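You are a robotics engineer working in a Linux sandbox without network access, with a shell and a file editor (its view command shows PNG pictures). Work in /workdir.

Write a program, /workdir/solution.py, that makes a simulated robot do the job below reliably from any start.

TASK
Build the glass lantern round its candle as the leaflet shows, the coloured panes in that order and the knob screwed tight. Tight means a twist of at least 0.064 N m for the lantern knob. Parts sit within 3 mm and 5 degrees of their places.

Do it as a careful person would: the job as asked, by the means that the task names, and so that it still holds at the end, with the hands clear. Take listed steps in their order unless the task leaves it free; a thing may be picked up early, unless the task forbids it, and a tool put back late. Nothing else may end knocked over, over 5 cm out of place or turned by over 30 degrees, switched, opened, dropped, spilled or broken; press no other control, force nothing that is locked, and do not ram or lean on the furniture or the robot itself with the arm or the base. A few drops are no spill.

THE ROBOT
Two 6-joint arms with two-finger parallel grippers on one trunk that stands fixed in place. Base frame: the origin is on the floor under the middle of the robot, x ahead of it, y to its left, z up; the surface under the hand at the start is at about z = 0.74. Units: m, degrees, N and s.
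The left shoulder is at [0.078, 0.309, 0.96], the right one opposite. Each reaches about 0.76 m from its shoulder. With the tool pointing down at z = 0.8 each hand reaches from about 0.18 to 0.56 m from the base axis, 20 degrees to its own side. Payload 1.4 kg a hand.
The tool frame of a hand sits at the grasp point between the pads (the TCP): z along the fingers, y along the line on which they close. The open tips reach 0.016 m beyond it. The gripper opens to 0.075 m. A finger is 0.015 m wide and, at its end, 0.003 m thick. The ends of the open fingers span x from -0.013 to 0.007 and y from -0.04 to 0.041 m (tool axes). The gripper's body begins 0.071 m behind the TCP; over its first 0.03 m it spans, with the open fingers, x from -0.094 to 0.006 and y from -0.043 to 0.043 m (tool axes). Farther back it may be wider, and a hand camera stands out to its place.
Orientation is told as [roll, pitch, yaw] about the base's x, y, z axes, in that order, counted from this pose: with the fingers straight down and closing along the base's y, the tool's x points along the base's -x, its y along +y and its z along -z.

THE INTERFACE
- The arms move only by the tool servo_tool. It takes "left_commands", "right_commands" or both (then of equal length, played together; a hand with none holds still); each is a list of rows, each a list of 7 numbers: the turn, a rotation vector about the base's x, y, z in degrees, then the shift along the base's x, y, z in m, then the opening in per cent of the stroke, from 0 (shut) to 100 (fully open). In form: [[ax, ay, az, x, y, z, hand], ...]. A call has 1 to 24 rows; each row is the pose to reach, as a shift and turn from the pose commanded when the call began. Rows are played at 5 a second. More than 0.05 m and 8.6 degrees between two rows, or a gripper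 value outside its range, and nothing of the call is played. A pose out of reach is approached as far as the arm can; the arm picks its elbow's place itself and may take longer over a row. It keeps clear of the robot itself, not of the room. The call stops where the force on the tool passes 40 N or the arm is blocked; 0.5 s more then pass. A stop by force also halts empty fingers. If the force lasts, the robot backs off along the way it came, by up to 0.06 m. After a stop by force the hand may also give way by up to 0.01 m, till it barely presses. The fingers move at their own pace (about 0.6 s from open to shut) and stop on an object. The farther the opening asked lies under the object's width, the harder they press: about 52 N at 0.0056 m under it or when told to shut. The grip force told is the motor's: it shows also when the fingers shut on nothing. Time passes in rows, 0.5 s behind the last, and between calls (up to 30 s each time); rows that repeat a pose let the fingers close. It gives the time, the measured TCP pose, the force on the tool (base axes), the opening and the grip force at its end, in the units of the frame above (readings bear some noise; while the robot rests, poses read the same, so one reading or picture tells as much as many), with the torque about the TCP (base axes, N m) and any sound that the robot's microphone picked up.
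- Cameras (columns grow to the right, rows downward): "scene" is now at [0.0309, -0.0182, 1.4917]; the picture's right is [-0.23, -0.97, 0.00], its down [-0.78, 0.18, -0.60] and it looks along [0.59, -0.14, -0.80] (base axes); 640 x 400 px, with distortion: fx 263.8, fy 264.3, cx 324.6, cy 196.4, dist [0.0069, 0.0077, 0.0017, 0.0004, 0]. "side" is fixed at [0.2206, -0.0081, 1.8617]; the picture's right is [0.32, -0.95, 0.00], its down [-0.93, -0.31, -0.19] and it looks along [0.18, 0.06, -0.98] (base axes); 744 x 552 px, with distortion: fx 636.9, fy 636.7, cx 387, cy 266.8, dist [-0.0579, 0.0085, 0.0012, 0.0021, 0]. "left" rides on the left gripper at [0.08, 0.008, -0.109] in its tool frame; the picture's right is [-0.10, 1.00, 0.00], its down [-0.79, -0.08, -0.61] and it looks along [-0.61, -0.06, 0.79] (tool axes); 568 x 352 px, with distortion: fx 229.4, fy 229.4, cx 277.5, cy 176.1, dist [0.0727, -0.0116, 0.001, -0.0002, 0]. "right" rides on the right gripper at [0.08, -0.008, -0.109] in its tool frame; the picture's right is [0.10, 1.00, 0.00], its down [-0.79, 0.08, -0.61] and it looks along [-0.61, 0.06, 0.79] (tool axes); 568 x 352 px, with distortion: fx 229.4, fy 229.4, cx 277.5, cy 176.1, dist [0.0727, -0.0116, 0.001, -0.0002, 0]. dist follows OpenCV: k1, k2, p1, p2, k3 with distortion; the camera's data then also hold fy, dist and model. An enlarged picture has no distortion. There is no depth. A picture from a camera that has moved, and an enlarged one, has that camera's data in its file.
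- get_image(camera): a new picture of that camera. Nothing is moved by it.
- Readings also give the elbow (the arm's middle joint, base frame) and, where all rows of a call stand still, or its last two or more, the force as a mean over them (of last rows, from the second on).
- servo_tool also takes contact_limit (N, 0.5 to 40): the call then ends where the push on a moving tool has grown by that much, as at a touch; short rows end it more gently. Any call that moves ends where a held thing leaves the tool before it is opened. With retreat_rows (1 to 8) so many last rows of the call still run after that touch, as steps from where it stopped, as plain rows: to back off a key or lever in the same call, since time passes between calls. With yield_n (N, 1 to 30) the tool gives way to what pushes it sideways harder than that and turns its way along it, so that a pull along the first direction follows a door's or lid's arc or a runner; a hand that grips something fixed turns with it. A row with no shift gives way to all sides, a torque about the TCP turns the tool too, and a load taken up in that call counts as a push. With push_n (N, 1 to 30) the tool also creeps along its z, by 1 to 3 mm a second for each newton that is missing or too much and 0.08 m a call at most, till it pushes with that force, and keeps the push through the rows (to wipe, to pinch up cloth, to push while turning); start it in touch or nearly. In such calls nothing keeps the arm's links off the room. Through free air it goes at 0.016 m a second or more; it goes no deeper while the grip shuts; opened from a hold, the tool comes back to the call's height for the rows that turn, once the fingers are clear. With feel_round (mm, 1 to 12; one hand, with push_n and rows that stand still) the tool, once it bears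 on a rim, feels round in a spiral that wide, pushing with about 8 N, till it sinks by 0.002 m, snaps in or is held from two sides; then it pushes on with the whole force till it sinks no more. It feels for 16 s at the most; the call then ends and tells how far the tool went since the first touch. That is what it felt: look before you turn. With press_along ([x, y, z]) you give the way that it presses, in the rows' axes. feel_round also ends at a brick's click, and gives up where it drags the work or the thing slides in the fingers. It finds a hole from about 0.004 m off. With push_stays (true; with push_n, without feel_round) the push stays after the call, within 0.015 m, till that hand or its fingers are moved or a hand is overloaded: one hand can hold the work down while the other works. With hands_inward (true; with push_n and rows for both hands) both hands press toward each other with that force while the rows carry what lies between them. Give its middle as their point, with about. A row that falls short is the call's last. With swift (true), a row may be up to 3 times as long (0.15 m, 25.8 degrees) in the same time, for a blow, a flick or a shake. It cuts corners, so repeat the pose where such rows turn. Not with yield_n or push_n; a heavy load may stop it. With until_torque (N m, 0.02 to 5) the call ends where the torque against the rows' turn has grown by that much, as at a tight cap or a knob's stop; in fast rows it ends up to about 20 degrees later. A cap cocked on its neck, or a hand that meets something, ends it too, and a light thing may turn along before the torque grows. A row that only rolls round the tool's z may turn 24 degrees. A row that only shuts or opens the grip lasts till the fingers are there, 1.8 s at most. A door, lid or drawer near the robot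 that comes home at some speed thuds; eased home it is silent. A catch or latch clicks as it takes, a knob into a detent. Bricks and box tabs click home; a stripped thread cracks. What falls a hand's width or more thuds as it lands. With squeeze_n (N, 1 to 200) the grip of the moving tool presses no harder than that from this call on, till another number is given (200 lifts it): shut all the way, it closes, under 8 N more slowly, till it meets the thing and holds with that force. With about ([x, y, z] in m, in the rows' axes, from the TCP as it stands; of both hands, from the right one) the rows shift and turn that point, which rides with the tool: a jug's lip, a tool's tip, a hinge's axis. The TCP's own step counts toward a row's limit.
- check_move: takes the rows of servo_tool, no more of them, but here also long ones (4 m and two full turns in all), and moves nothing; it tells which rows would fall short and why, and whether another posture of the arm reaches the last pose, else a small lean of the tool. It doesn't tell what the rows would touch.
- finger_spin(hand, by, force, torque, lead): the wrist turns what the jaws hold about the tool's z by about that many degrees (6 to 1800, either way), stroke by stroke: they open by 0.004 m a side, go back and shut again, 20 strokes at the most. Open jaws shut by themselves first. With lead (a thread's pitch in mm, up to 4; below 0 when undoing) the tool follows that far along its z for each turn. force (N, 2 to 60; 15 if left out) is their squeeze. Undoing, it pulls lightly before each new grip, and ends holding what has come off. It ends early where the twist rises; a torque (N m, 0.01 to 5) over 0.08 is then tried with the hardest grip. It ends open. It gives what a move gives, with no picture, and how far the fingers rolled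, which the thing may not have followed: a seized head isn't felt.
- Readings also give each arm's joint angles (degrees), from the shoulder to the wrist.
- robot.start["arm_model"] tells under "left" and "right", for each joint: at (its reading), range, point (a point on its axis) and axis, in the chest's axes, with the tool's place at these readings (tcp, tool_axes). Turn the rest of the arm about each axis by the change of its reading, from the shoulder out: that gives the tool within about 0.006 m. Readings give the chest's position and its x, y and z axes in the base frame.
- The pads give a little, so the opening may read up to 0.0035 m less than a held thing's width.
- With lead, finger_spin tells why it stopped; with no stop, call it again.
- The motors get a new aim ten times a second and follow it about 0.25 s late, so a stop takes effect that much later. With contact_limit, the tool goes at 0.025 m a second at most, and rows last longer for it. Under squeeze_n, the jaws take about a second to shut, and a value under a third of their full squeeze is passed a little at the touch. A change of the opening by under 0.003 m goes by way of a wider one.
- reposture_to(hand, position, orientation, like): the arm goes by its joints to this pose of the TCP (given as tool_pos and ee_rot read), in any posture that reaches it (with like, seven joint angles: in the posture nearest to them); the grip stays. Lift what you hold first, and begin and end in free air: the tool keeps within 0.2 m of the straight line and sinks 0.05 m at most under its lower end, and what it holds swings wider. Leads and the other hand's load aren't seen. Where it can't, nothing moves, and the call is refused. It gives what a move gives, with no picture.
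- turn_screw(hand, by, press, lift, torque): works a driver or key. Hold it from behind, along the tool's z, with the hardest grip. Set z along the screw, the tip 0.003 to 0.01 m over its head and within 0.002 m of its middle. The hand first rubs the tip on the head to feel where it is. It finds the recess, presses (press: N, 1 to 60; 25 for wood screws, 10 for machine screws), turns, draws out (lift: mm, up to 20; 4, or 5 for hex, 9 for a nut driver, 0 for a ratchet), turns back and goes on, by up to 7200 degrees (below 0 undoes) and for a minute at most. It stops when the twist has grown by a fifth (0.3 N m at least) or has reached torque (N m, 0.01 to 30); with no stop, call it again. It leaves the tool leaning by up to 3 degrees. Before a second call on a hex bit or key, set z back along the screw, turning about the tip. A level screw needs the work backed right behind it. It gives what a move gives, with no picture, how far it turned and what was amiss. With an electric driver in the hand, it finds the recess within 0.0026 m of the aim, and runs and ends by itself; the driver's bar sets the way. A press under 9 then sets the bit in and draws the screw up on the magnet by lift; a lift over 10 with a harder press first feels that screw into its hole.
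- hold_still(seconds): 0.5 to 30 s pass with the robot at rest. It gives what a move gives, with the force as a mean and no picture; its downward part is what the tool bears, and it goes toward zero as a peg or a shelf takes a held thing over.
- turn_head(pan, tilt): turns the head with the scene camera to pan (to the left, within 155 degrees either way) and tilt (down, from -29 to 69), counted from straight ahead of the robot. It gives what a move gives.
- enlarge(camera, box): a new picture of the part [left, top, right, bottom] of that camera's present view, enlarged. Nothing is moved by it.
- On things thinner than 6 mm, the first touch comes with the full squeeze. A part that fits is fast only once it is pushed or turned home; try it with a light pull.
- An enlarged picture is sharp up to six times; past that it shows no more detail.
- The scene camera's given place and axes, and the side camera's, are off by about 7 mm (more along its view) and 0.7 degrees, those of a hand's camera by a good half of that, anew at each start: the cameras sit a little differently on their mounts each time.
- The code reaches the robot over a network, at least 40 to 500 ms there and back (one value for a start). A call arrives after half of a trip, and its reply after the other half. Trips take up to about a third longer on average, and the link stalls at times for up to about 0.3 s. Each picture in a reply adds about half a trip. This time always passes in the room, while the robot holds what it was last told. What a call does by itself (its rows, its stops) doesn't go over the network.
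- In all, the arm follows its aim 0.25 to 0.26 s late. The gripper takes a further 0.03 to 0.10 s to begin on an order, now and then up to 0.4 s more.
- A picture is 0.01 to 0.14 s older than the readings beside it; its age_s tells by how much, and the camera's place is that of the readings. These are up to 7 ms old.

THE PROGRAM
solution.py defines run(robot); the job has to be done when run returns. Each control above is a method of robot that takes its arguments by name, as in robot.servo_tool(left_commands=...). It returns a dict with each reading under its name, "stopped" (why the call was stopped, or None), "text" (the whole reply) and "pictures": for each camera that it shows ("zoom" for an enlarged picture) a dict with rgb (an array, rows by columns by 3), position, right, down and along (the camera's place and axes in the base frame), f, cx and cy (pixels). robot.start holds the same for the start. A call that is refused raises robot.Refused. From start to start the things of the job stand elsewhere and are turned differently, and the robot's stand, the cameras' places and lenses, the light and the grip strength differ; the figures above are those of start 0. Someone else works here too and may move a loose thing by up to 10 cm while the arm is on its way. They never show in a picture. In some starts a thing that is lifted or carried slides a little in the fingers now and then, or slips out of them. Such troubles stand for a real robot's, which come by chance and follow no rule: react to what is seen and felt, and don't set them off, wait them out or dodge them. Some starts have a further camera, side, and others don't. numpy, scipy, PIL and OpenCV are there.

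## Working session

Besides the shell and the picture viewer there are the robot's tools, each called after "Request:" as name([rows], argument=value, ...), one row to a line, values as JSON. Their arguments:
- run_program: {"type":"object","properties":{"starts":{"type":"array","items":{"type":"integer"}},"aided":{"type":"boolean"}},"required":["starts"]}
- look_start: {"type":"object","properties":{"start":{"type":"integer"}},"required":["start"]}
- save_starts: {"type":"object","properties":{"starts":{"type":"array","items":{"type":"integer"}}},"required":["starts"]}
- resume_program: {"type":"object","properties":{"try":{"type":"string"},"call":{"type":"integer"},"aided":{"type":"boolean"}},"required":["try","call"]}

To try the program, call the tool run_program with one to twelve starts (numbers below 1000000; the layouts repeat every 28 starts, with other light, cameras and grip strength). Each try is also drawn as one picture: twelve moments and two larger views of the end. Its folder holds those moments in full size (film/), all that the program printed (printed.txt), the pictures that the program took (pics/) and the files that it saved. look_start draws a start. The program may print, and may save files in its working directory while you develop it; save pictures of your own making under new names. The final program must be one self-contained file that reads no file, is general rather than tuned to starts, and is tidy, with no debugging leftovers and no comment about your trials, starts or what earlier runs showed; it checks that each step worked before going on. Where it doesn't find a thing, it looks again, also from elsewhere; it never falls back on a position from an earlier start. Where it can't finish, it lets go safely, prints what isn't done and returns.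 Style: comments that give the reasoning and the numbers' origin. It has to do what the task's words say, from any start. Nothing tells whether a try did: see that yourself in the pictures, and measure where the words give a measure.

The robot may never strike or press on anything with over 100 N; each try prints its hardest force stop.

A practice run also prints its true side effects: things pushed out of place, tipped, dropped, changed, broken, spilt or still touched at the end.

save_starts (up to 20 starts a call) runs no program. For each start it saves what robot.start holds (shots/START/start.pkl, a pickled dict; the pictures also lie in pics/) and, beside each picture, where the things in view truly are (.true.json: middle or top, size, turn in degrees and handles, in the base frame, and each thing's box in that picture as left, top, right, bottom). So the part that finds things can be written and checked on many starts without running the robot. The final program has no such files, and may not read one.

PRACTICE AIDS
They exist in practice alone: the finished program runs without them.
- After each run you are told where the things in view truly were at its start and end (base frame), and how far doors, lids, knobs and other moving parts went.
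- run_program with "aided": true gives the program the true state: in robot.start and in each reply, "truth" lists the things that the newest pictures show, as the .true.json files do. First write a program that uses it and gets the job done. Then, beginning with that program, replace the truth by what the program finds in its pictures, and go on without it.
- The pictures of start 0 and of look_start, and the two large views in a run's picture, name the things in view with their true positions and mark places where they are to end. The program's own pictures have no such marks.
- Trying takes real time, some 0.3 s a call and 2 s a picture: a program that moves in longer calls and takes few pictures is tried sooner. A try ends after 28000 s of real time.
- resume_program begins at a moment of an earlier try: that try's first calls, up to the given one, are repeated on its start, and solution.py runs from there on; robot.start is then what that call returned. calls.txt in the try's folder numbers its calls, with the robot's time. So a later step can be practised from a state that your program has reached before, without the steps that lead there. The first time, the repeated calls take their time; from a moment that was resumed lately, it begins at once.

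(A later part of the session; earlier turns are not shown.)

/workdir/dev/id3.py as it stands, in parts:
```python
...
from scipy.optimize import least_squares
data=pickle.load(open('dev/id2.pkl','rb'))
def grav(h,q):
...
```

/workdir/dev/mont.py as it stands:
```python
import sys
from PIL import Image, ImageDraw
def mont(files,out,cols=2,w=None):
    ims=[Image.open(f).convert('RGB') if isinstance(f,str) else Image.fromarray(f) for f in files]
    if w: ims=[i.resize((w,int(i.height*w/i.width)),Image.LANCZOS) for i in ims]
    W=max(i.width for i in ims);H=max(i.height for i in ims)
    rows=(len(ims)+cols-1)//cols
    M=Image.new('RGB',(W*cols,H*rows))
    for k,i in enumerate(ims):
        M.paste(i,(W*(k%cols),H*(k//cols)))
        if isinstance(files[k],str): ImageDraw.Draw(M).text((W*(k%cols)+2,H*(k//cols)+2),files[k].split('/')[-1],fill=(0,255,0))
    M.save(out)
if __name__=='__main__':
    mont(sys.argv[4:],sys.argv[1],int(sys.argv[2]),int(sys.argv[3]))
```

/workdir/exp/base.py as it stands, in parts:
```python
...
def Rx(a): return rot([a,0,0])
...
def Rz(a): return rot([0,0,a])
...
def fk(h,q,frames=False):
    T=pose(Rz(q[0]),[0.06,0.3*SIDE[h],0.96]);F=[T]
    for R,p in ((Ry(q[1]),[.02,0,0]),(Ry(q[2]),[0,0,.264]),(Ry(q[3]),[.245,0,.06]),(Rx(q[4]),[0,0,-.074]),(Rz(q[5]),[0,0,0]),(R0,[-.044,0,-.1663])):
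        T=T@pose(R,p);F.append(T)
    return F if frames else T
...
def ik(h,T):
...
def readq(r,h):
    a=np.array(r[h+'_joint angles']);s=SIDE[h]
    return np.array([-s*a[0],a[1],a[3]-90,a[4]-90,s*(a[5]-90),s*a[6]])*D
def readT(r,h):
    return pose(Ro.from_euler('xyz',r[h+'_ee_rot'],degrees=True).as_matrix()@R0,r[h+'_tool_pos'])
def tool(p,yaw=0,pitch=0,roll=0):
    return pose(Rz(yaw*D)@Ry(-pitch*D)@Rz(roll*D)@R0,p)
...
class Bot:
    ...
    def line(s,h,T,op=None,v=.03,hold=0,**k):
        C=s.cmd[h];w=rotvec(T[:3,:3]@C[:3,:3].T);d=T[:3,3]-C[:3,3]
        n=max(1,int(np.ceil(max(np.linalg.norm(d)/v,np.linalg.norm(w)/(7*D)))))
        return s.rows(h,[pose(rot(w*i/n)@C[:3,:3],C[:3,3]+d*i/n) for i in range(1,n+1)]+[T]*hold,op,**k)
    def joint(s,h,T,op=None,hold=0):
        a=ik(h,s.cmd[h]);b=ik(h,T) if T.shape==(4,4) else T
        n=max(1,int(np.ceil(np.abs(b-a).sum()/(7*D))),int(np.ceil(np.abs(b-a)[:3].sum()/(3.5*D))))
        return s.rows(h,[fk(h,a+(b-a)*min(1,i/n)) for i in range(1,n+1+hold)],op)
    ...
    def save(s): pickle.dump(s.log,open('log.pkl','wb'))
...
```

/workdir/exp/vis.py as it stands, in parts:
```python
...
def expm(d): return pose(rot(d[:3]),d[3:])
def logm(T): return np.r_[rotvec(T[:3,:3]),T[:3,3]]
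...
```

```bash
cd /workdir
cat > src/10_geometry.py <<'E'


# ---------------------------------------------------------------- geometry

MM = 1e-3
DEG = np.pi / 180
UP = np.array([0.0, 0.0, 1.0])
norm = np.linalg.norm
inv = np.linalg.inv


def turn(vector):
    return cv2.Rodrigues(np.asarray(vector, float))[0]


def turn_vector(matrix):
    return Rotation.from_matrix(matrix).as_rotvec()


def pose(R=np.eye(3), p=(0, 0, 0)):
    T = np.eye(4)
    T[:3, :3], T[:3, 3] = R, p
    return T


def placed(x, y, z, yaw=0.0):
    return pose(turn(UP * yaw), (x, y, z))


def shifted(T, by):
    return pose(p=by) @ T


def heading(T):
    return np.arctan2(T[1, 0], T[0, 0])


def apply(T, points):
    return np.asarray(points, float) @ T[:3, :3].T + T[:3, 3]


def from_twist(d):
    return pose(turn(d[:3]), d[3:])


def to_twist(T):
    return np.r_[turn_vector(T[:3, :3]), T[:3, 3]]


def spread(degrees, mm):
    """Standard deviations of a pose: three turns, then three shifts."""
    return np.r_[np.ones(3) * degrees * DEG, np.ones(3) * mm * MM]


# ---------------------------------------------------------------- arm kinematics
# Lengths and ranges are those of robot.start["arm_model"], restated for the
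# posture with the upper arm upright, the forearm level and the tool down.

SIDE = {"left": 1, "right": -1}
JOINT_AXES = (2, 1, 1, 1, 0, 2)
JOINT_OFFSETS = np.array([[0, 0, 0], [0.02, 0, 0], [0, 0, 0.264], [0.245, 0, 0.06],
                          [0, 0, -0.074], [0, 0, 0]])
TOOL_DOWN = np.diag([-1.0, 1.0, -1.0])
WRIST_TO_TCP = pose(TOOL_DOWN, (-0.044, 0, -0.1663))
JOINT_MIN = np.array([-148, -88, -88, -178, -88, -118]) * DEG
JOINT_MAX = np.array([148, 118, 85, -2, 88, 118]) * DEG


def shoulder(hand):
    return np.array([0.06, 0.3 * SIDE[hand], 0.96])


def link_frames(hand, q):
    """Frames of the six links and of the tool, for one posture or many."""
    q = np.asarray(q)
    T, frames = pose(p=shoulder(hand)), []
    for j, axis in enumerate(JOINT_AXES):
        a, b = (axis + 1) % 3, (axis + 2) % 3
        step = np.empty(q.shape[:-1] + (4, 4))
        step[...] = pose(p=JOINT_OFFSETS[j])
        step[..., a, a] = step[..., b, b] = np.cos(q[..., j])
        step[..., b, a] = np.sin(q[..., j])
        step[..., a, b] = -step[..., b, a]
        T = T @ step
        frames.append(T)
    return frames + [T @ WRIST_TO_TCP]


def forward(hand, q):
    return link_frames(hand, q)[-1]


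def inverse(hand, T):
    """Elbow-up joint angles for one tool pose or many; NaN where it is too far."""
    W = T @ inv(WRIST_TO_TCP)
    x, y, z = np.moveaxis(W[..., :3, 3] - shoulder(hand), -1, 0)
    q1 = np.arctan2(y, x)
    c, s = np.cos(q1)[..., None], np.sin(q1)[..., None]
    outward = c * W[..., 0, :3] + s * W[..., 1, :3]
    across = c * W[..., 1, :3] - s * W[..., 0, :3]
    pitch = np.arctan2(outward[..., 2], W[..., 2, 2])
    q5 = -np.arcsin(np.clip(across[..., 2], -1, 1))
    q6 = np.arctan2(across[..., 0], across[..., 1])
    lead, upper, fore, drop = norm(JOINT_OFFSETS[1:5], axis=1)
    out, up = np.hypot(x, y) - lead + drop * np.sin(pitch), z + drop * np.cos(pitch)
    cosine = (out ** 2 + up ** 2 - upper ** 2 - fore ** 2) / (2 * upper * fore)
    bend = np.arccos(np.where(np.abs(cosine) < 1, cosine, np.nan))
    q2 = np.arctan2(out, up) - np.arctan2(fore * np.sin(bend), upper + fore * np.cos(bend))
    q3 = bend - np.arctan2(JOINT_OFFSETS[3, 0], JOINT_OFFSETS[3, 2])
    return np.stack([q1, q2, q3, pitch - q2 - q3, q5, q6], -1)


def joint_room(q):
    """How far the nearest joint is from its end, or the elbow from straight."""
    straight = q[..., 2] + 60 * DEG
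    room = np.minimum(np.minimum(q - JOINT_MIN, JOINT_MAX - q).min(-1), straight)
    return np.nan_to_num(room, nan=-1.0)


def jacobian(hand, q, point):
    """Turn and shift of a point that rides with the tool, per radian of each joint."""
    frames = link_frames(hand, q)
    axes = np.array([F[:3, k] for F, k in zip(frames, JOINT_AXES)])
    levers = apply(frames[-1], point) - np.array([F[:3, 3] for F in frames[:6]])
    return np.r_[axes.T, np.cross(axes, levers).T]


def read_pose(reply, hand):
    R = Rotation.from_euler("xyz", reply[hand + "_ee_rot"], degrees=True).as_matrix()
    return pose(R @ TOOL_DOWN, reply[hand + "_tool_pos"])


def read_joints(reply, hand):
    """The joint readings, sharpened by the tool's: 0.1 degree is nearly 1 mm there."""
    a, s = reply[hand + "_joint angles"], SIDE[hand]
    q = np.array([-s * a[0], a[1], a[3] - 90, a[4] - 90, s * (a[5] - 90), s * a[6]]) * DEG
    T, told = forward(hand, q), read_pose(reply, hand)
    gap = np.r_[turn_vector(told[:3, :3] @ T[:3, :3].T), told[:3, 3] - T[:3, 3]]
    weight = 0.04 * DEG / spread(0.04, 0.06)
    J = jacobian(hand, q, (0, 0, 0)) * weight[:, None]
    return q + np.linalg.solve(J.T @ J + np.eye(6), J.T @ (gap * weight))
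E
cat > src/00_head.py <<'E'
"""Builds the glass lantern."""
import cv2
import numpy as np
from scipy.spatial.transform import Rotation
E
cat > dev/cal0.py <<'E'
# offline calibration of start 0 (for the geometry survey only)
from lib import *
data=pickle.load(open('dev/id2.pkl','rb'))
S6=np.array([D]*3+[MM]*3);out={}
for (st,h),L in data.items():
    Ms=[inv(d['Tr'])@d['cam'] for d in L];M=Ms[0]@expm(np.mean([logm(inv(Ms[0])@m) for m in Ms],0))
    Q=[ik(h,d['Tr']) for d in L];S=[np.tanh((ik(h,d['cmd'])-d['q'])[0]/(.1*D)) for d in L];O=pose(p=[.06,.3*SIDE[h],.92])
    def err(x):
        return np.array([logm(inv(d['T'])@inv(O@expm(x[12:18]*S6)@inv(O)@fk(h,q+x[:6]*D-np.eye(6)[0]*s*.165*D)@M@expm(x[6:12]*S6))@d['B'])/S6 for d,q,s in zip(L,Q,S)])
    pr=np.r_[[2]*6,[.5]*3,[4]*3,.5,.5,.5,10,10,10];fn=lambda x:np.r_[(err(x)/([.06]*3+[.3]*3)).ravel(),x/pr];x=np.zeros(18)
    for it in range(3):
        r0=fn(x);J=np.array([(fn(x+e*.01)-r0)/.01 for e in np.eye(18)]).T;x=x-np.linalg.lstsq(J,r0,rcond=None)[0]
    root=O@expm(x[12:18]*S6)@inv(O);out[st,h]=(x[:6]*D,M@expm(x[6:12]*S6),root)
    d=pickle.load(open(f'shots/{st}/start.pkl','rb'));q=readq(d,h)
    print(st,h,err(x).std(0).round(2),x.round(2),'tcp err at start',((root@fk(h,q+x[:6]*D)-fk(h,q))[:3,3]*1e3).round(1))
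open('exp/cal0.py','w').write('CAL='+repr({h:[a.round(6).tolist() for a in out[0,h]] for h in SIDE})+'\nCAL={h:[np.array(a) for a in v] for h,v in CAL.items()}\n'+'''
def toread(h,T):
    q=ik(h,inv(CAL[h][2])@T);return None if q is None else q-CAL[h][0]
def true(h,r): return CAL[h][2]@fk(h,ik(h,readT(r,h))+CAL[h][0])
def campose(h,eye,at,roll=0,down=18):
    z=np.array(at,float)-eye;z/=np.linalg.norm(z);x=np.cross([0,0,1],z);x/=np.linalg.norm(x)
    return pose(np.c_[x,np.cross(z,x),z]@Rz(roll*D)@Rx(-down*D),eye)@inv(CAL[h][1])
''')
E
python3 dev/cal0.py
cat > exp/e5.py <<'E'
def plan():
    P=[]
    roof=[.505,-.306,.785];knob=[.449,-.185,.754];cup=[.352,-.295,.756];can=[.4,-.121,.778]
    P+=[('right',tool([.42,-.33,.93],0,20),[(roof,.19),([.505,-.306,.8],.06),(cup,.08),(knob,.05),(can,.11)])]
    P+=[('right',tool([.36,-.40,.84],20,30),[(roof,.19),([.505,-.306,.8],.06),(cup,.08),(knob,.05),(can,.11)])]
    P+=[('right',tool([.39,-.21,.81],10,35),[(roof,.19),([.505,-.306,.8],.06),(knob,.05),(can,.11),([.542,-.06,.76],.2)])]
    return P
def run(robot):
    b=Bot(robot)
    def cam(h):
        T=true(h,b.r)@CAL[h][1];p=dict(robot.start['pictures'][h]);p.update(position=T[:3,3],right=T[:3,0],down=T[:3,1],along=T[:3,2]);return p
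    def zoom(h,X,s,tag): b.zoom(h,cam(h) if h in SIDE else robot.start['pictures'][h],X,s,tag=tag)
    def go(h,T,op=None,line=False,**k):
        q=toread(h,T);(b.line if line else b.joint)(h,fk(h,q),op,**k)
    def exact(h,T):
        go(h,T,line=True,v=.01)
        for i in range(2):
            d=T[:3,3]-true(h,b.r)[:3,3];b.line(h,pose(p=d*.8)@b.cmd[h])
    for h,T,L in plan():
        go(h,T,line=True)
        for X,s in L: zoom(h,X,s,'part')
    go('right',tool([.39,-.21,.9],10,35),line=True)
    obs=tool([.38,-.07,.99],60,50);go('right',obs)
    h='left';top=np.array([.351,.064,.865])
    go(h,tool(top+[0,0,.08],-9,25),45);exact(h,tool(top,-9,25));zoom(h,top,.1,'pre');zoom('right',top+[0,0,.05],.3,'hand')
    r=b.line(h,b.cmd[h],0);print(r['text'])
    go(h,tool(top+[0,0,.03],-9,25),line=True,v=.005);go(h,tool(top+[0,0,.1],-9,25),line=True)
    zoom(h,top+[0,0,.05],.3,'held');zoom(h,top+[0,0,-.005],.05,'held');zoom('right',top+[0,0,-.005],.05,'held');zoom('right',top+[0,0,.06],.2,'held');zoom('right',top+[0,0,.11],.07,'held')
    go(h,tool(top+[0,0,.16],-9,25),line=True);go('right',tool([.38,-.07,.92],70,70))
    zoom('right',top+[0,0,.055],.05,'held');zoom('right',top+[0,0,.17],.07,'held');zoom('right',top+[0,0,.22],.4,'hand')
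    # press the post on the table to learn the stiffness
    go('right',tool([.38,-.15,.97],30,30))
    go(h,tool([.41,0,.90],-9,25),line=True)
    for z in (.86,.855,.85,.84,.83,.82,.81,.83,.85,.9):
        go(h,tool([.41,0,z],-9,25),line=True,v=.005,hold=2);q=ik(h,readT(b.r,h));e=ik(h,b.cmd[h])-q
        print(z,(e/D).round(2),(axes(h,q).T@np.r_[b.r[h+'_ft_torque'],b.r[h+'_ft_force']]).round(2),b.r[h+'_ft_force'],true(h,b.r)[:3,3])
    zoom(h,[.41,0,.85],.3,'held')
    go(h,tool([.41,0,1.03],-9,25),line=True);go(h,tool([.38,.08,1.05],-70,45))
    h='right';k=np.array([.449,-.185,.761])
    go(h,tool(k+[0,0,.07],10,25),60);exact(h,tool(k,10,25));zoom(h,k,.08,'pre')
    r=b.line(h,b.cmd[h],0);print(r['right_width'],r['right_grip_force'])
    go(h,tool(k+[0,0,.15],10,25),line=True);zoom(h,k+[0,0,.145],.06,'held')
    X=np.array([.42,-.1,1.0])
    for T in (tool(X,60,100),tool(X,0,40),tool(X,0,20,90)):
        go(h,T);zoom('left',X,.06,'knob');zoom('left',apply(T,[0,0,-.08]),.35,'hand');zoom('scene',apply(T,[0,0,-.08]),.35,'hand');zoom('side',apply(T,[0,0,-.08]),.35,'hand')
    b.save()
E
cat exp/base.py exp/vis.py exp/cal0.py exp/e5.py > solution.py; python3 -c "
exec(open('solution.py').read())
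for h,T,L in plan(): print(toread(h,T)/D)
X=np.array([.42,-.1,1.0])
for T in (tool(X,60,100),tool(X,0,40),tool(X,0,20,90),tool([.38,-.07,.92],70,70),tool([.38,-.07,.99],60,50)): print(toread('right',T)/D)
for T in (tool([.351,.064,1.025],-9,25),tool([.41,0,1.03],-9,25),tool([.38,.08,1.05],-70,45)): print(toread('left',T)/D)
"
```

```text
0 left [0.07 0.11 0.14 0.61 0.52 0.4 ] [  0.06   0.15  -0.48  -2.59  -0.78  -0.29   0.43   0.21   0.06   3.08   3.73  -1.87   0.49   0.07   0.   -11.44   2.9    0.27] tcp err at start [1.  7.3 0.7]
0 right [0.07 0.1  0.1  0.38 0.41 0.44] [-0.1  -0.26  0.05  0.86 -0.13 -0.18 -0.08 -0.16 -0.15  1.09  0.57  0.62 -0.36  0.16 -0.01  2.66  0.42 -1.44] tcp err at start [-0.7 -0.9 -1.1]
4 left [0.07 0.08 0.09 0.44 0.42 0.5 ] [-0.3   0.19  0.14  4.87  1.09 -3.15 -0.25 -0.02  0.24 -0.13 -3.76 -0.73 -0.11 -0.24 -0.02 20.95 -2.3  -3.03] tcp err at start [0.8 6.3 1. ]
4 right [0.11 0.11 0.09 0.44 0.45 0.52] [-0.03  0.45  0.72 -1.26 -1.7  -0.77 -0.14  0.09  0.1   0.65  3.29  1.01 -0.49 -0.8  -0.   -4.9   4.68  1.84] tcp err at start [-0.1  3.9 -4.5]
17 left [0.11 0.1  0.09 0.72 0.6  0.43] [-0.45 -0.09  0.06  3.34  1.32 -0.84  0.13  0.18  0.27 -1.41  5.51 -0.74  0.3  -0.33 -0.03 14.12 -1.66 -5.27] tcp err at start [ 2.1  7.2 -2.5]
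17 right [0.07 0.11 0.08 0.48 0.5  0.5 ] [-0.35 -0.18  0.73  1.59  1.04  4.19  0.12  0.27  0.02 -3.18  1.77 -0.82 -0.45 -0.62 -0.02 10.02  1.17 -3.18] tcp err at start [ 1.  -5.9 -2.1]
[ -5.1762  11.043   13.4981 -45.2483   2.2873   5.0244]
[-24.4422   6.066   43.4865 -72.6244  21.0308  40.4728]
[ 16.4782  10.3585  50.8459 -96.9369  -3.2719  -5.2121]Traceback (most recent call last):
  File "<string>", line 5, in <module>
    for T in (tool(X,60,100),tool(X,0,40),tool(X,0,20,90),tool([.38,-.07,.92],70,70),tool([.38,-.07,.99],60,50)): print(toread('right',T)/D)
                                                                                                                        ~~~~~~~~~~~~~~~~~^~
TypeError: unsupported operand type(s) for /: 'NoneType' and 'float'
```

```bash
cd /workdir && ls . src exp dev runs view && cat exp/base.py
```

```text
.:
dev
exp
pics
runs
shots
solution.py
src
start0
view

dev:
cal0.py
id1.py
id2.pkl
id2.py
id3.py
id4.py
kin0.py
lib.py
mont.py
summ.py

exp:
base.py
cal0.py
e1.py
e2.py
e3.py
e4.py
e5.py
vis.py

runs:
003_start0
005_start0
006_start0
006_start17
006_start4
007_start0
007_start17
008_start17
009_start17

src:
00_head.py
10_geometry.py

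view:
a.png
b.png
import numpy as np, cv2, pickle, time
from scipy.spatial.transform import Rotation as Ro
np.set_printoptions(precision=4,suppress=True,linewidth=200)
D=np.pi/180
def rot(v): return cv2.Rodrigues(np.asarray(v,float))[0]
def rotvec(R): return Ro.from_matrix(R).as_rotvec()
def Rx(a): return rot([a,0,0])
def Ry(a): return rot([0,a,0])
def Rz(a): return rot([0,0,a])
def pose(R=np.eye(3),p=(0,0,0)):
    T=np.eye(4);T[:3,:3]=R;T[:3,3]=p;return T
inv=np.linalg.inv
R0=np.diag([-1.,1,-1])
SIDE={'left':1,'right':-1}
def fk(h,q,frames=False):
    T=pose(Rz(q[0]),[0.06,0.3*SIDE[h],0.96]);F=[T]
    for R,p in ((Ry(q[1]),[.02,0,0]),(Ry(q[2]),[0,0,.264]),(Ry(q[3]),[.245,0,.06]),(Rx(q[4]),[0,0,-.074]),(Rz(q[5]),[0,0,0]),(R0,[-.044,0,-.1663])):
        T=T@pose(R,p);F.append(T)
    return F if frames else T
LO=np.array([-148,-88,-88,-178,-88,-118])*D;HI=np.array([148,118,85,-2,88,118])*D
def ik(h,T):
    R=T[:3,:3]@R0; W=T[:3,3]-R@[-.044,0,-.1663]-[0.06,0.3*SIDE[h],0.96]
    q1=np.arctan2(W[1],W[0]); M=Rz(-q1)@R
    q5=-np.arcsin(np.clip(M[1,2],-1,1)); ph=np.arctan2(M[0,2],M[2,2]); q6=np.arctan2(M[1,0],M[1,1])
    x=np.hypot(W[0],W[1])-.02+.074*np.sin(ph); z=W[2]+.074*np.cos(ph)
    a=.264;b=np.hypot(.245,.06);d=np.hypot(x,z);c=(d*d-a*a-b*b)/(2*a*b)
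    if abs(c)>1: return None
    e=np.arccos(c); q2=np.arctan2(x,z)-np.arctan2(b*np.sin(e),a+b*np.cos(e)); q3=e-np.arctan2(.245,.06)
    q=np.array([q1,q2,q3,ph-q2-q3,q5,q6])
    return q if (q>=LO).all() and (q<=HI).all() else None
def readq(r,h):
    a=np.array(r[h+'_joint angles']);s=SIDE[h]
    return np.array([-s*a[0],a[1],a[3]-90,a[4]-90,s*(a[5]-90),s*a[6]])*D
def readT(r,h):
    return pose(Ro.from_euler('xyz',r[h+'_ee_rot'],degrees=True).as_matrix()@R0,r[h+'_tool_pos'])
def tool(p,yaw=0,pitch=0,roll=0):
    return pose(Rz(yaw*D)@Ry(-pitch*D)@Rz(roll*D)@R0,p)
def proj(p,X):
    d=np.array(X)-p['position']; z=d@p['along']
    return p['cx']+p['f']*(d@p['right'])/z, p['cy']+p['f']*(d@p['down'])/z, z
class Bot:
    def __init__(s,robot):
        s.robot=robot;s.r=robot.start;s.cmd={h:readT(s.r,h) for h in SIDE};s.open={h:100 for h in SIDE};s.log=[];s.n=0
    def rec(s,kind,r,**k):
        s.n+=1
        if 'time' in r: s.r=r
        e={a:b for a,b in s.r.items() if a!='pictures'};e.update(kind=kind,n=s.n,cmd={h:s.cmd[h].copy() for h in SIDE},pictures=r.get('pictures'),truth=r.get('truth'),**k);s.log.append(e)
    def rows(s,h,Ts,op=None,**k):
        if op is not None: s.open[h]=op
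        for i in range(0,len(Ts),24):
            C=s.cmd[h]
            rows=[[*map(float,rotvec(T[:3,:3]@C[:3,:3].T)/D),*map(float,T[:3,3]-C[:3,3]),s.open[h]] for T in Ts[i:i+24]]
            r=s.robot.servo_tool(**{h+'_commands':rows},**k); s.cmd[h]=Ts[i:i+24][-1].copy(); s.rec('move',r,h=h)
            if r['stopped'] or 'out of reach' in r['text']: print('!!',r['stopped'],[l for l in r['text'].split('\n') if 'reach' in l]); break
        return r
    def line(s,h,T,op=None,v=.03,hold=0,**k):
        C=s.cmd[h];w=rotvec(T[:3,:3]@C[:3,:3].T);d=T[:3,3]-C[:3,3]
        n=max(1,int(np.ceil(max(np.linalg.norm(d)/v,np.linalg.norm(w)/(7*D)))))
        return s.rows(h,[pose(rot(w*i/n)@C[:3,:3],C[:3,3]+d*i/n) for i in range(1,n+1)]+[T]*hold,op,**k)
    def joint(s,h,T,op=None,hold=0):
        a=ik(h,s.cmd[h]);b=ik(h,T) if T.shape==(4,4) else T
        n=max(1,int(np.ceil(np.abs(b-a).sum()/(7*D))),int(np.ceil(np.abs(b-a)[:3].sum()/(3.5*D))))
        return s.rows(h,[fk(h,a+(b-a)*min(1,i/n)) for i in range(1,n+1+hold)],op)
    def img(s,c,**k):
        r=s.robot.get_image(camera=c);s.rec('img',r,cam=c,**k);return r['pictures'][c]
    def zoom(s,c,p,X,size,**k):
        u,v,z=proj(p,X);H,W=p['rgb'].shape[:2];hh=min(max(size*p['f']/z/2,H/12),H/2);ww=hh*W/H
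        u=np.clip(u,ww,W-ww);v=np.clip(v,hh,H-hh)
        r=s.robot.enlarge(camera=c,box=[int(u-ww),int(v-hh),int(u+ww),int(v+hh)]);s.rec('zoom',r,cam=c,**k);return r['pictures']['zoom']
    def save(s): pickle.dump(s.log,open('log.pkl','wb'))
def axes(h,q):
    F=fk(h,q,True);A=np.array([F[j][:3,k] for j,k in enumerate((2,1,1,1,0,2))]);P=np.array([F[j][:3,3] for j in range(6)])
    return np.r_[A.T,np.cross(A,F[6][:3,3]-P).T]
```

```bash
cd /workdir && cat exp/vis.py && cat exp/cal0.py && cat exp/e5.py
```

```text
MM=1e-3
import os
GAM=float(os.environ.get('GAM',2.0))
def skew(v): return np.array([[0,-v[2],v[1]],[v[2],0,-v[0]],[-v[1],v[0],0]])
def apply(T,X): return np.asarray(X,float)@T[:3,:3].T+T[:3,3]
def Ad(T):
    A=np.zeros((6,6));A[:3,:3]=A[3:,3:]=T[:3,:3];A[3:,:3]=skew(T[:3,3])@T[:3,:3];return A
def expm(d): return pose(rot(d[:3]),d[3:])
def logm(T): return np.r_[rotvec(T[:3,:3]),T[:3,3]]
class Shape:
    def __init__(s): s.edges=[];s.cones=[];s.solids=[]
    def line(s,a,b): s.edges.append(np.array([[a,b]],float)*MM)
    def loop(s,xy,z):
        for a,b in zip(xy,np.roll(xy,-1,0)): s.line([*a,z],[*b,z])
    def ring(s,r,z,x=0,y=0):
        n=4*int(np.clip(r*.7,3,12));a=(np.arange(n)+.5)*2*np.pi/n
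        c=np.c_[x+r*np.cos(a),y+r*np.sin(a),np.full(n,z)];t=np.c_[-np.sin(a),np.cos(a),0*a]*.05
        s.edges+=np.split(np.stack([c-t,c+t],1)*MM,4)
    def solid(s,lo,z0,hi,z1):
        a=np.c_[lo,np.full(len(lo),z0)]*MM;b=np.c_[hi,np.full(len(hi),z1)]*MM
        n=np.cross(np.roll(a+b,-1,0)-a-b,b-a);n/=np.linalg.norm(n,axis=1)[:,None]
        s.solids.append((np.r_[n,[[0,0,1],[0,0,-1]]],np.r_[(n*a).sum(1),z1*MM,-z0*MM]))
    def prism(s,lo,z0,z1,hi=None,foot=True,top=True,solid=True):
        hi=lo if hi is None else hi
        if foot: s.loop(lo,z0)
        if top: s.loop(hi,z1)
        for a,b in zip(lo,hi): s.line([*a,z0],[*b,z1])
        if solid: s.solid(lo,z0,hi,z1)
    def lathe(s,prof,rings=()):
        a=np.arange(16)*np.pi/8;c=np.c_[np.cos(a),np.sin(a)]
        for (r0,z0),(r1,z1) in zip(prof,prof[1:]):
            s.cones.append(np.array([r0,z0,r1,z1])*MM);s.solid(c*r0,z0,c*r1,z1)
        for i in rings: s.ring(*prof[i])
    def segments(s,eye):
        E=list(s.edges);rho=np.hypot(eye[0],eye[1]);az=np.arctan2(eye[1],eye[0])
        for r0,z0,r1,z1 in s.cones:
            c=(r0+(r1-r0)*(eye[2]-z0)/(z1-z0))/rho
            for sg in (1,-1):
                a=az+sg*np.arccos(np.clip(c,-1,1));k=float(abs(c)<1)
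                E.append(np.array([[[k*r0*np.cos(a),k*r0*np.sin(a),z0],[k*r1*np.cos(a),k*r1*np.sin(a),z1]]]))
        return np.concatenate(E),np.repeat(np.arange(len(E)),[len(e) for e in E])
    def hides(s,eye,X,grow):
        out=np.zeros(len(X),bool)
        for n,d in s.solids:
            a=X@n.T-d-grow;b=eye@n.T-d-grow
            with np.errstate(all='ignore'): t=a/(a-b)
            enter=np.where(a>0,np.where(b<0,t,2),0).max(1);leave=np.where((a<=0)&(b>0),t,1).min(1)
            out|=enter<leave
        return out
def rect(w,h=None,x=0,y=0):
    h=w if h is None else h
    return np.array([[1,-1],[1,1],[-1,1],[-1,-1]])*[w/2,h/2]+[x,y]
class View:
    def __init__(s,p):
        s.rgb=np.ascontiguousarray(p['rgb']);s.f=p['f'];s.c=np.array([p['cx'],p['cy']])
        U,_,V=np.linalg.svd(np.c_[p['right'],p['down'],p['along']]);s.T=pose(U@V,p['position'])
        s.H,s.W=s.rgb.shape[:2]
        s.img=cv2.GaussianBlur((s.rgb.astype(np.float32)+8)**GAM,(0,0),.8)
        g=cv2.GaussianBlur(np.sqrt(s.rgb.astype(np.float32)+8)*22,(0,0),1.1)
        gx=cv2.Sobel(g,cv2.CV_32F,1,0);gy=cv2.Sobel(g,cv2.CV_32F,0,1)
        k=(gx*gx+gy*gy).argmax(2)[...,None];gx=np.take_along_axis(gx,k,2)[...,0];gy=np.take_along_axis(gy,k,2)[...,0]
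        noise=np.median(np.hypot(gx,gy));s.noise=noise
        s.edge=cv2.Canny((gx*4).astype(np.int16),(gy*4).astype(np.int16),4*(8+1.5*noise),4*(18+3*noise),L2gradient=True)>0
        ang=np.arctan2(gy,gx)
        s.dt=np.stack([cv2.distanceTransform((~(s.edge&(np.abs(np.sin(ang-a))<.3))).astype(np.uint8),cv2.DIST_L2,3) for a in np.arange(12)*np.pi/12])
        s.dt[:,[0,-1]]=99;s.dt[:,:,[0,-1]]=99
    def px(s,Xc): return s.c+s.f*Xc[...,:2]/np.maximum(Xc[...,2:],.01)
    def inside(s,uv,m=4): return (uv>m).all(-1)&(uv[...,0]<s.W-1-m)&(uv[...,1]<s.H-1-m)
    def snap(s,uv,n,reach):
        t=np.arange(-reach-1.5,reach+1.6,.5);tan=n[:,::-1]*[1,-1]
        prof=0
        for k in (-1.5,0,1.5):
            P=(uv[:,None]+t[:,None]*n[:,None]+k*tan[:,None]).astype(np.float32)
            prof=prof+cv2.remap(s.img,P[...,0],P[...,1],cv2.INTER_CUBIC,borderMode=cv2.BORDER_REPLICATE)/3
        g=np.linalg.norm(prof[:,2:]-prof[:,:-2],axis=2);t=t[2:-2]
        a,m,b=g[:,:-2],g[:,1:-1],g[:,2:]
        soft=22*np.abs(prof)**(.5/GAM);rel=np.linalg.norm(soft[:,3:-1]-soft[:,1:-3],axis=2)
        sc=np.where((m>=a)&(m>b)&(rel>2+.3*s.noise),rel/(rel+8)*np.exp(-.5*(t/reach*1.3)**2),0)
        i=sc.argmax(1);r=np.arange(len(i));a,m,b=a[r,i],m[r,i],b[r,i]
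        return t[i]+.25*(b-a)/np.maximum(2*m-a-b,1e-6)*(sc[r,i]>0),np.where(sc[r,i]>0,rel[r,i],0)
def samples(shape,view,Tc,step=7,hide=None,margin=4):
    eye=inv(Tc)[:3,3];S,ids=shape.segments(eye)
    uv=view.px(apply(Tc,S));n=np.clip(np.linalg.norm(uv[:,1]-uv[:,0],axis=1)//step,1,80).astype(int)
    k=np.repeat(np.arange(len(S)),n);t=np.concatenate([(np.arange(m)+1)/(m+1) for m in n])
    d=S[k,1]-S[k,0];X=S[k,0]+t[:,None]*d
    ok=view.inside(view.px(apply(Tc,X)),margin)&~shape.hides(eye,X,-.1*MM)
    if hide is not None: ok&=~hide(apply(Tc,X))
    return X[ok],(d/np.linalg.norm(d,axis=1)[:,None])[ok],ids[k][ok],k[ok],t[ok]
def normals(view,Tc,X,d):
    uv=view.px(apply(Tc,X));t=view.px(apply(Tc,X+1e-4*d))-uv
    t/=np.linalg.norm(t,axis=1)[:,None]+1e-12
    return uv,t[:,::-1]*[-1,1]
def search(view,Tc,X,d,C,rng,N=3000):
    if len(X)>160:
        i=rng.choice(len(X),160,replace=False);X,d=X[i],d[i]
    uv,n=normals(view,Tc,X,d);b=np.round(np.arctan2(n[:,1],n[:,0])*12/np.pi).astype(int)%12
    w,V=np.linalg.eigh(C);L=V*np.sqrt(np.maximum(w,0))
    G=np.concatenate([np.cross(np.eye(3)[:,None],X[None]),np.repeat(np.eye(3)[:,None],len(X),1)])@Tc[:3,:3].T
    G=np.einsum('ak,anc->knc',L,G);Xc=apply(Tc,X)
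    M=((view.px(Xc+G*.01)-uv)*100).reshape(6,-1);w,V=np.linalg.eigh(M@M.T/len(X));amp=np.sqrt(np.maximum(w,1e-9))
    L=L@V;G=np.einsum('ak,anc->knc',V,G).reshape(6,-1).astype(np.float32)
    Z=rng.normal(size=(N,6))*1.3;Z[0]=0;tol=max(1.5,amp.max()/7)
    while True:
        P=np.rint(view.px(Xc.astype(np.float32)+(Z.astype(np.float32)@G).reshape(len(Z),-1,3))).astype(np.int32)
        dist=view.dt[b,P[...,1].clip(0,view.H-1),P[...,0].clip(0,view.W-1)]
        sc=(1/(1+(dist/tol)**2)).mean(1)-.004*(Z*Z).sum(1)
        best=Z[np.argsort(-sc)[:40]]
        if tol<1.2: return L@best[0],sc.max()
        Z=np.r_[best,np.repeat(best,20,0)+rng.normal(size=(800,6))*np.minimum(.6*tol/amp,.5)];tol*=.75
def jac(view,Tc,X,n):
    Xc=apply(Tc,X);g=np.c_[n,-(n*Xc[:,:2]).sum(1)/Xc[:,2]]*view.f/Xc[:,2:]@Tc[:3,:3]
    return np.c_[np.cross(X,g),g]
def fit(shape,view,T0,C,hide=None,N=3000,seed=0):
    rng=np.random.default_rng(seed)
    X,d,ids,_,_=samples(shape,view,T0,margin=-30)
    if len(X)<10: return None
    dl,sc=search(view,T0,X,d,C,rng,N) if N else (np.zeros(6),0)
    Ci=inv(C)
    for reach in (5,4,3,2,2,2):
        Tc=T0@expm(dl);X,d,ids,k,t=samples(shape,view,Tc,hide=hide)
        if len(X)<10: return None
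        uv,n=normals(view,Tc,X,d);r,st=view.snap(uv,n,reach);J=jac(view,Tc,X,n)
        w0=(st/(st+6))/(.3**2+np.bincount(ids)[ids]*.15**2);e=r
        for it in range(3):
            w=w0/(1+(e/(reach*.3))**2)**2
            H=J.T@(J*w[:,None]);step=np.linalg.solve(H+Ci,J.T@(w*r)-Ci@dl);e=r-J@step
        dl=logm(inv(T0)@Tc@expm(step))
    good=(st>0)&(np.abs(e)<1.)
    return dict(T=T0@expm(dl),H=H,q=good.mean(),rms=np.sqrt(np.mean(e[good]**2)),uv=uv+n*(r-e)[:,None],hit=uv+n*r[:,None],n=n,good=good,k=k,t=t,w=w,e=e,ids=ids,sc=sc,maha=np.sqrt(dl@Ci@dl))
def draw(view,fits,k=2):
    im=cv2.resize(view.rgb,None,fx=k,fy=k,interpolation=cv2.INTER_CUBIC)
    for f in fits:
        if f is None: continue
        for p,g in zip(f['uv'],f['good']): cv2.circle(im,tuple(np.rint(((p+.5)*k-.5)*16).astype(int)),16,(0,255,0) if g else (255,0,0),-1,cv2.LINE_AA,4)
    return im
CAL={'left': [[0.001086, 0.002698, -0.008351, -0.045193, -0.013592, -0.005021], [[-0.095811, -0.791088, -0.604152, 0.078341], [0.995395, -0.07803, -0.055683, 0.011291], [-0.003092, -0.606704, 0.794921, -0.113312], [0.0, 0.0, 0.0, 1.0]], [[0.999999, -6.3e-05, 0.001145, -0.012476], [7.3e-05, 0.999964, -0.008473, 0.010706], [-0.001144, 0.008473, 0.999963, -0.002168], [0.0, 0.0, 0.0, 1.0]]], 'right': [[-0.001774, -0.00447, 0.000872, 0.014982, -0.002298, -0.003226], [[0.097545, -0.786117, -0.610332, 0.078916], [0.99522, 0.079884, 0.056167, -0.006593], [0.004602, -0.612894, 0.790152, -0.109028], [0.0, 0.0, 0.0, 1.0]], [[0.999996, 0.000102, 0.002839, 8.2e-05], [-0.00012, 0.99998, 0.006276, -0.005357], [-0.002838, -0.006277, 0.999976, -0.00313], [0.0, 0.0, 0.0, 1.0]]]}
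CAL={h:[np.array(a) for a in v] for h,v in CAL.items()}

def toread(h,T):
    q=ik(h,inv(CAL[h][2])@T);return None if q is None else q-CAL[h][0]
def true(h,r): return CAL[h][2]@fk(h,ik(h,readT(r,h))+CAL[h][0])
def campose(h,eye,at,roll=0,down=18):
    z=np.array(at,float)-eye;z/=np.linalg.norm(z);x=np.cross([0,0,1],z);x/=np.linalg.norm(x)
    return pose(np.c_[x,np.cross(z,x),z]@Rz(roll*D)@Rx(-down*D),eye)@inv(CAL[h][1])
def plan():
    P=[]
    roof=[.505,-.306,.785];knob=[.449,-.185,.754];cup=[.352,-.295,.756];can=[.4,-.121,.778]
    P+=[('right',tool([.42,-.33,.93],0,20),[(roof,.19),([.505,-.306,.8],.06),(cup,.08),(knob,.05),(can,.11)])]
    P+=[('right',tool([.36,-.40,.84],20,30),[(roof,.19),([.505,-.306,.8],.06),(cup,.08),(knob,.05),(can,.11)])]
    P+=[('right',tool([.39,-.21,.81],10,35),[(roof,.19),([.505,-.306,.8],.06),(knob,.05),(can,.11),([.542,-.06,.76],.2)])]
    return P
def run(robot):
    b=Bot(robot)
    def cam(h):
        T=true(h,b.r)@CAL[h][1];p=dict(robot.start['pictures'][h]);p.update(position=T[:3,3],right=T[:3,0],down=T[:3,1],along=T[:3,2]);return p
    def zoom(h,X,s,tag): b.zoom(h,cam(h) if h in SIDE else robot.start['pictures'][h],X,s,tag=tag)
    def go(h,T,op=None,line=False,**k):
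        q=toread(h,T);(b.line if line else b.joint)(h,fk(h,q),op,**k)
    def exact(h,T):
        go(h,T,line=True,v=.01)
        for i in range(2):
            d=T[:3,3]-true(h,b.r)[:3,3];b.line(h,pose(p=d*.8)@b.cmd[h])
    for h,T,L in plan():
        go(h,T,line=True)
        for X,s in L: zoom(h,X,s,'part')
    go('right',tool([.39,-.21,.9],10,35),line=True)
    obs=tool([.38,-.07,.99],60,50);go('right',obs)
    h='left';top=np.array([.351,.064,.865])
    go(h,tool(top+[0,0,.08],-9,25),45);exact(h,tool(top,-9,25));zoom(h,top,.1,'pre');zoom('right',top+[0,0,.05],.3,'hand')
    r=b.line(h,b.cmd[h],0);print(r['text'])
    go(h,tool(top+[0,0,.03],-9,25),line=True,v=.005);go(h,tool(top+[0,0,.1],-9,25),line=True)
    zoom(h,top+[0,0,.05],.3,'held');zoom(h,top+[0,0,-.005],.05,'held');zoom('right',top+[0,0,-.005],.05,'held');zoom('right',top+[0,0,.06],.2,'held');zoom('right',top+[0,0,.11],.07,'held')
    go(h,tool(top+[0,0,.16],-9,25),line=True);go('right',tool([.38,-.07,.92],70,70))
    zoom('right',top+[0,0,.055],.05,'held');zoom('right',top+[0,0,.17],.07,'held');zoom('right',top+[0,0,.22],.4,'hand')
    # press the post on the table to learn the stiffness
    go('right',tool([.38,-.15,.97],30,30))
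    go(h,tool([.41,0,.90],-9,25),line=True)
    for z in (.86,.855,.85,.84,.83,.82,.81,.83,.85,.9):
        go(h,tool([.41,0,z],-9,25),line=True,v=.005,hold=2);q=ik(h,readT(b.r,h));e=ik(h,b.cmd[h])-q
        print(z,(e/D).round(2),(axes(h,q).T@np.r_[b.r[h+'_ft_torque'],b.r[h+'_ft_force']]).round(2),b.r[h+'_ft_force'],true(h,b.r)[:3,3])
    zoom(h,[.41,0,.85],.3,'held')
    go(h,tool([.41,0,1.03],-9,25),line=True);go(h,tool([.38,.08,1.05],-70,45))
    h='right';k=np.array([.449,-.185,.761])
    go(h,tool(k+[0,0,.07],10,25),60);exact(h,tool(k,10,25));zoom(h,k,.08,'pre')
    r=b.line(h,b.cmd[h],0);print(r['right_width'],r['right_grip_force'])
    go(h,tool(k+[0,0,.15],10,25),line=True);zoom(h,k+[0,0,.145],.06,'held')
    X=np.array([.42,-.1,1.0])
    for T in (tool(X,60,100),tool(X,0,40),tool(X,0,20,90)):
        go(h,T);zoom('left',X,.06,'knob');zoom('left',apply(T,[0,0,-.08]),.35,'hand');zoom('scene',apply(T,[0,0,-.08]),.35,'hand');zoom('side',apply(T,[0,0,-.08]),.35,'hand')
    b.save()
```

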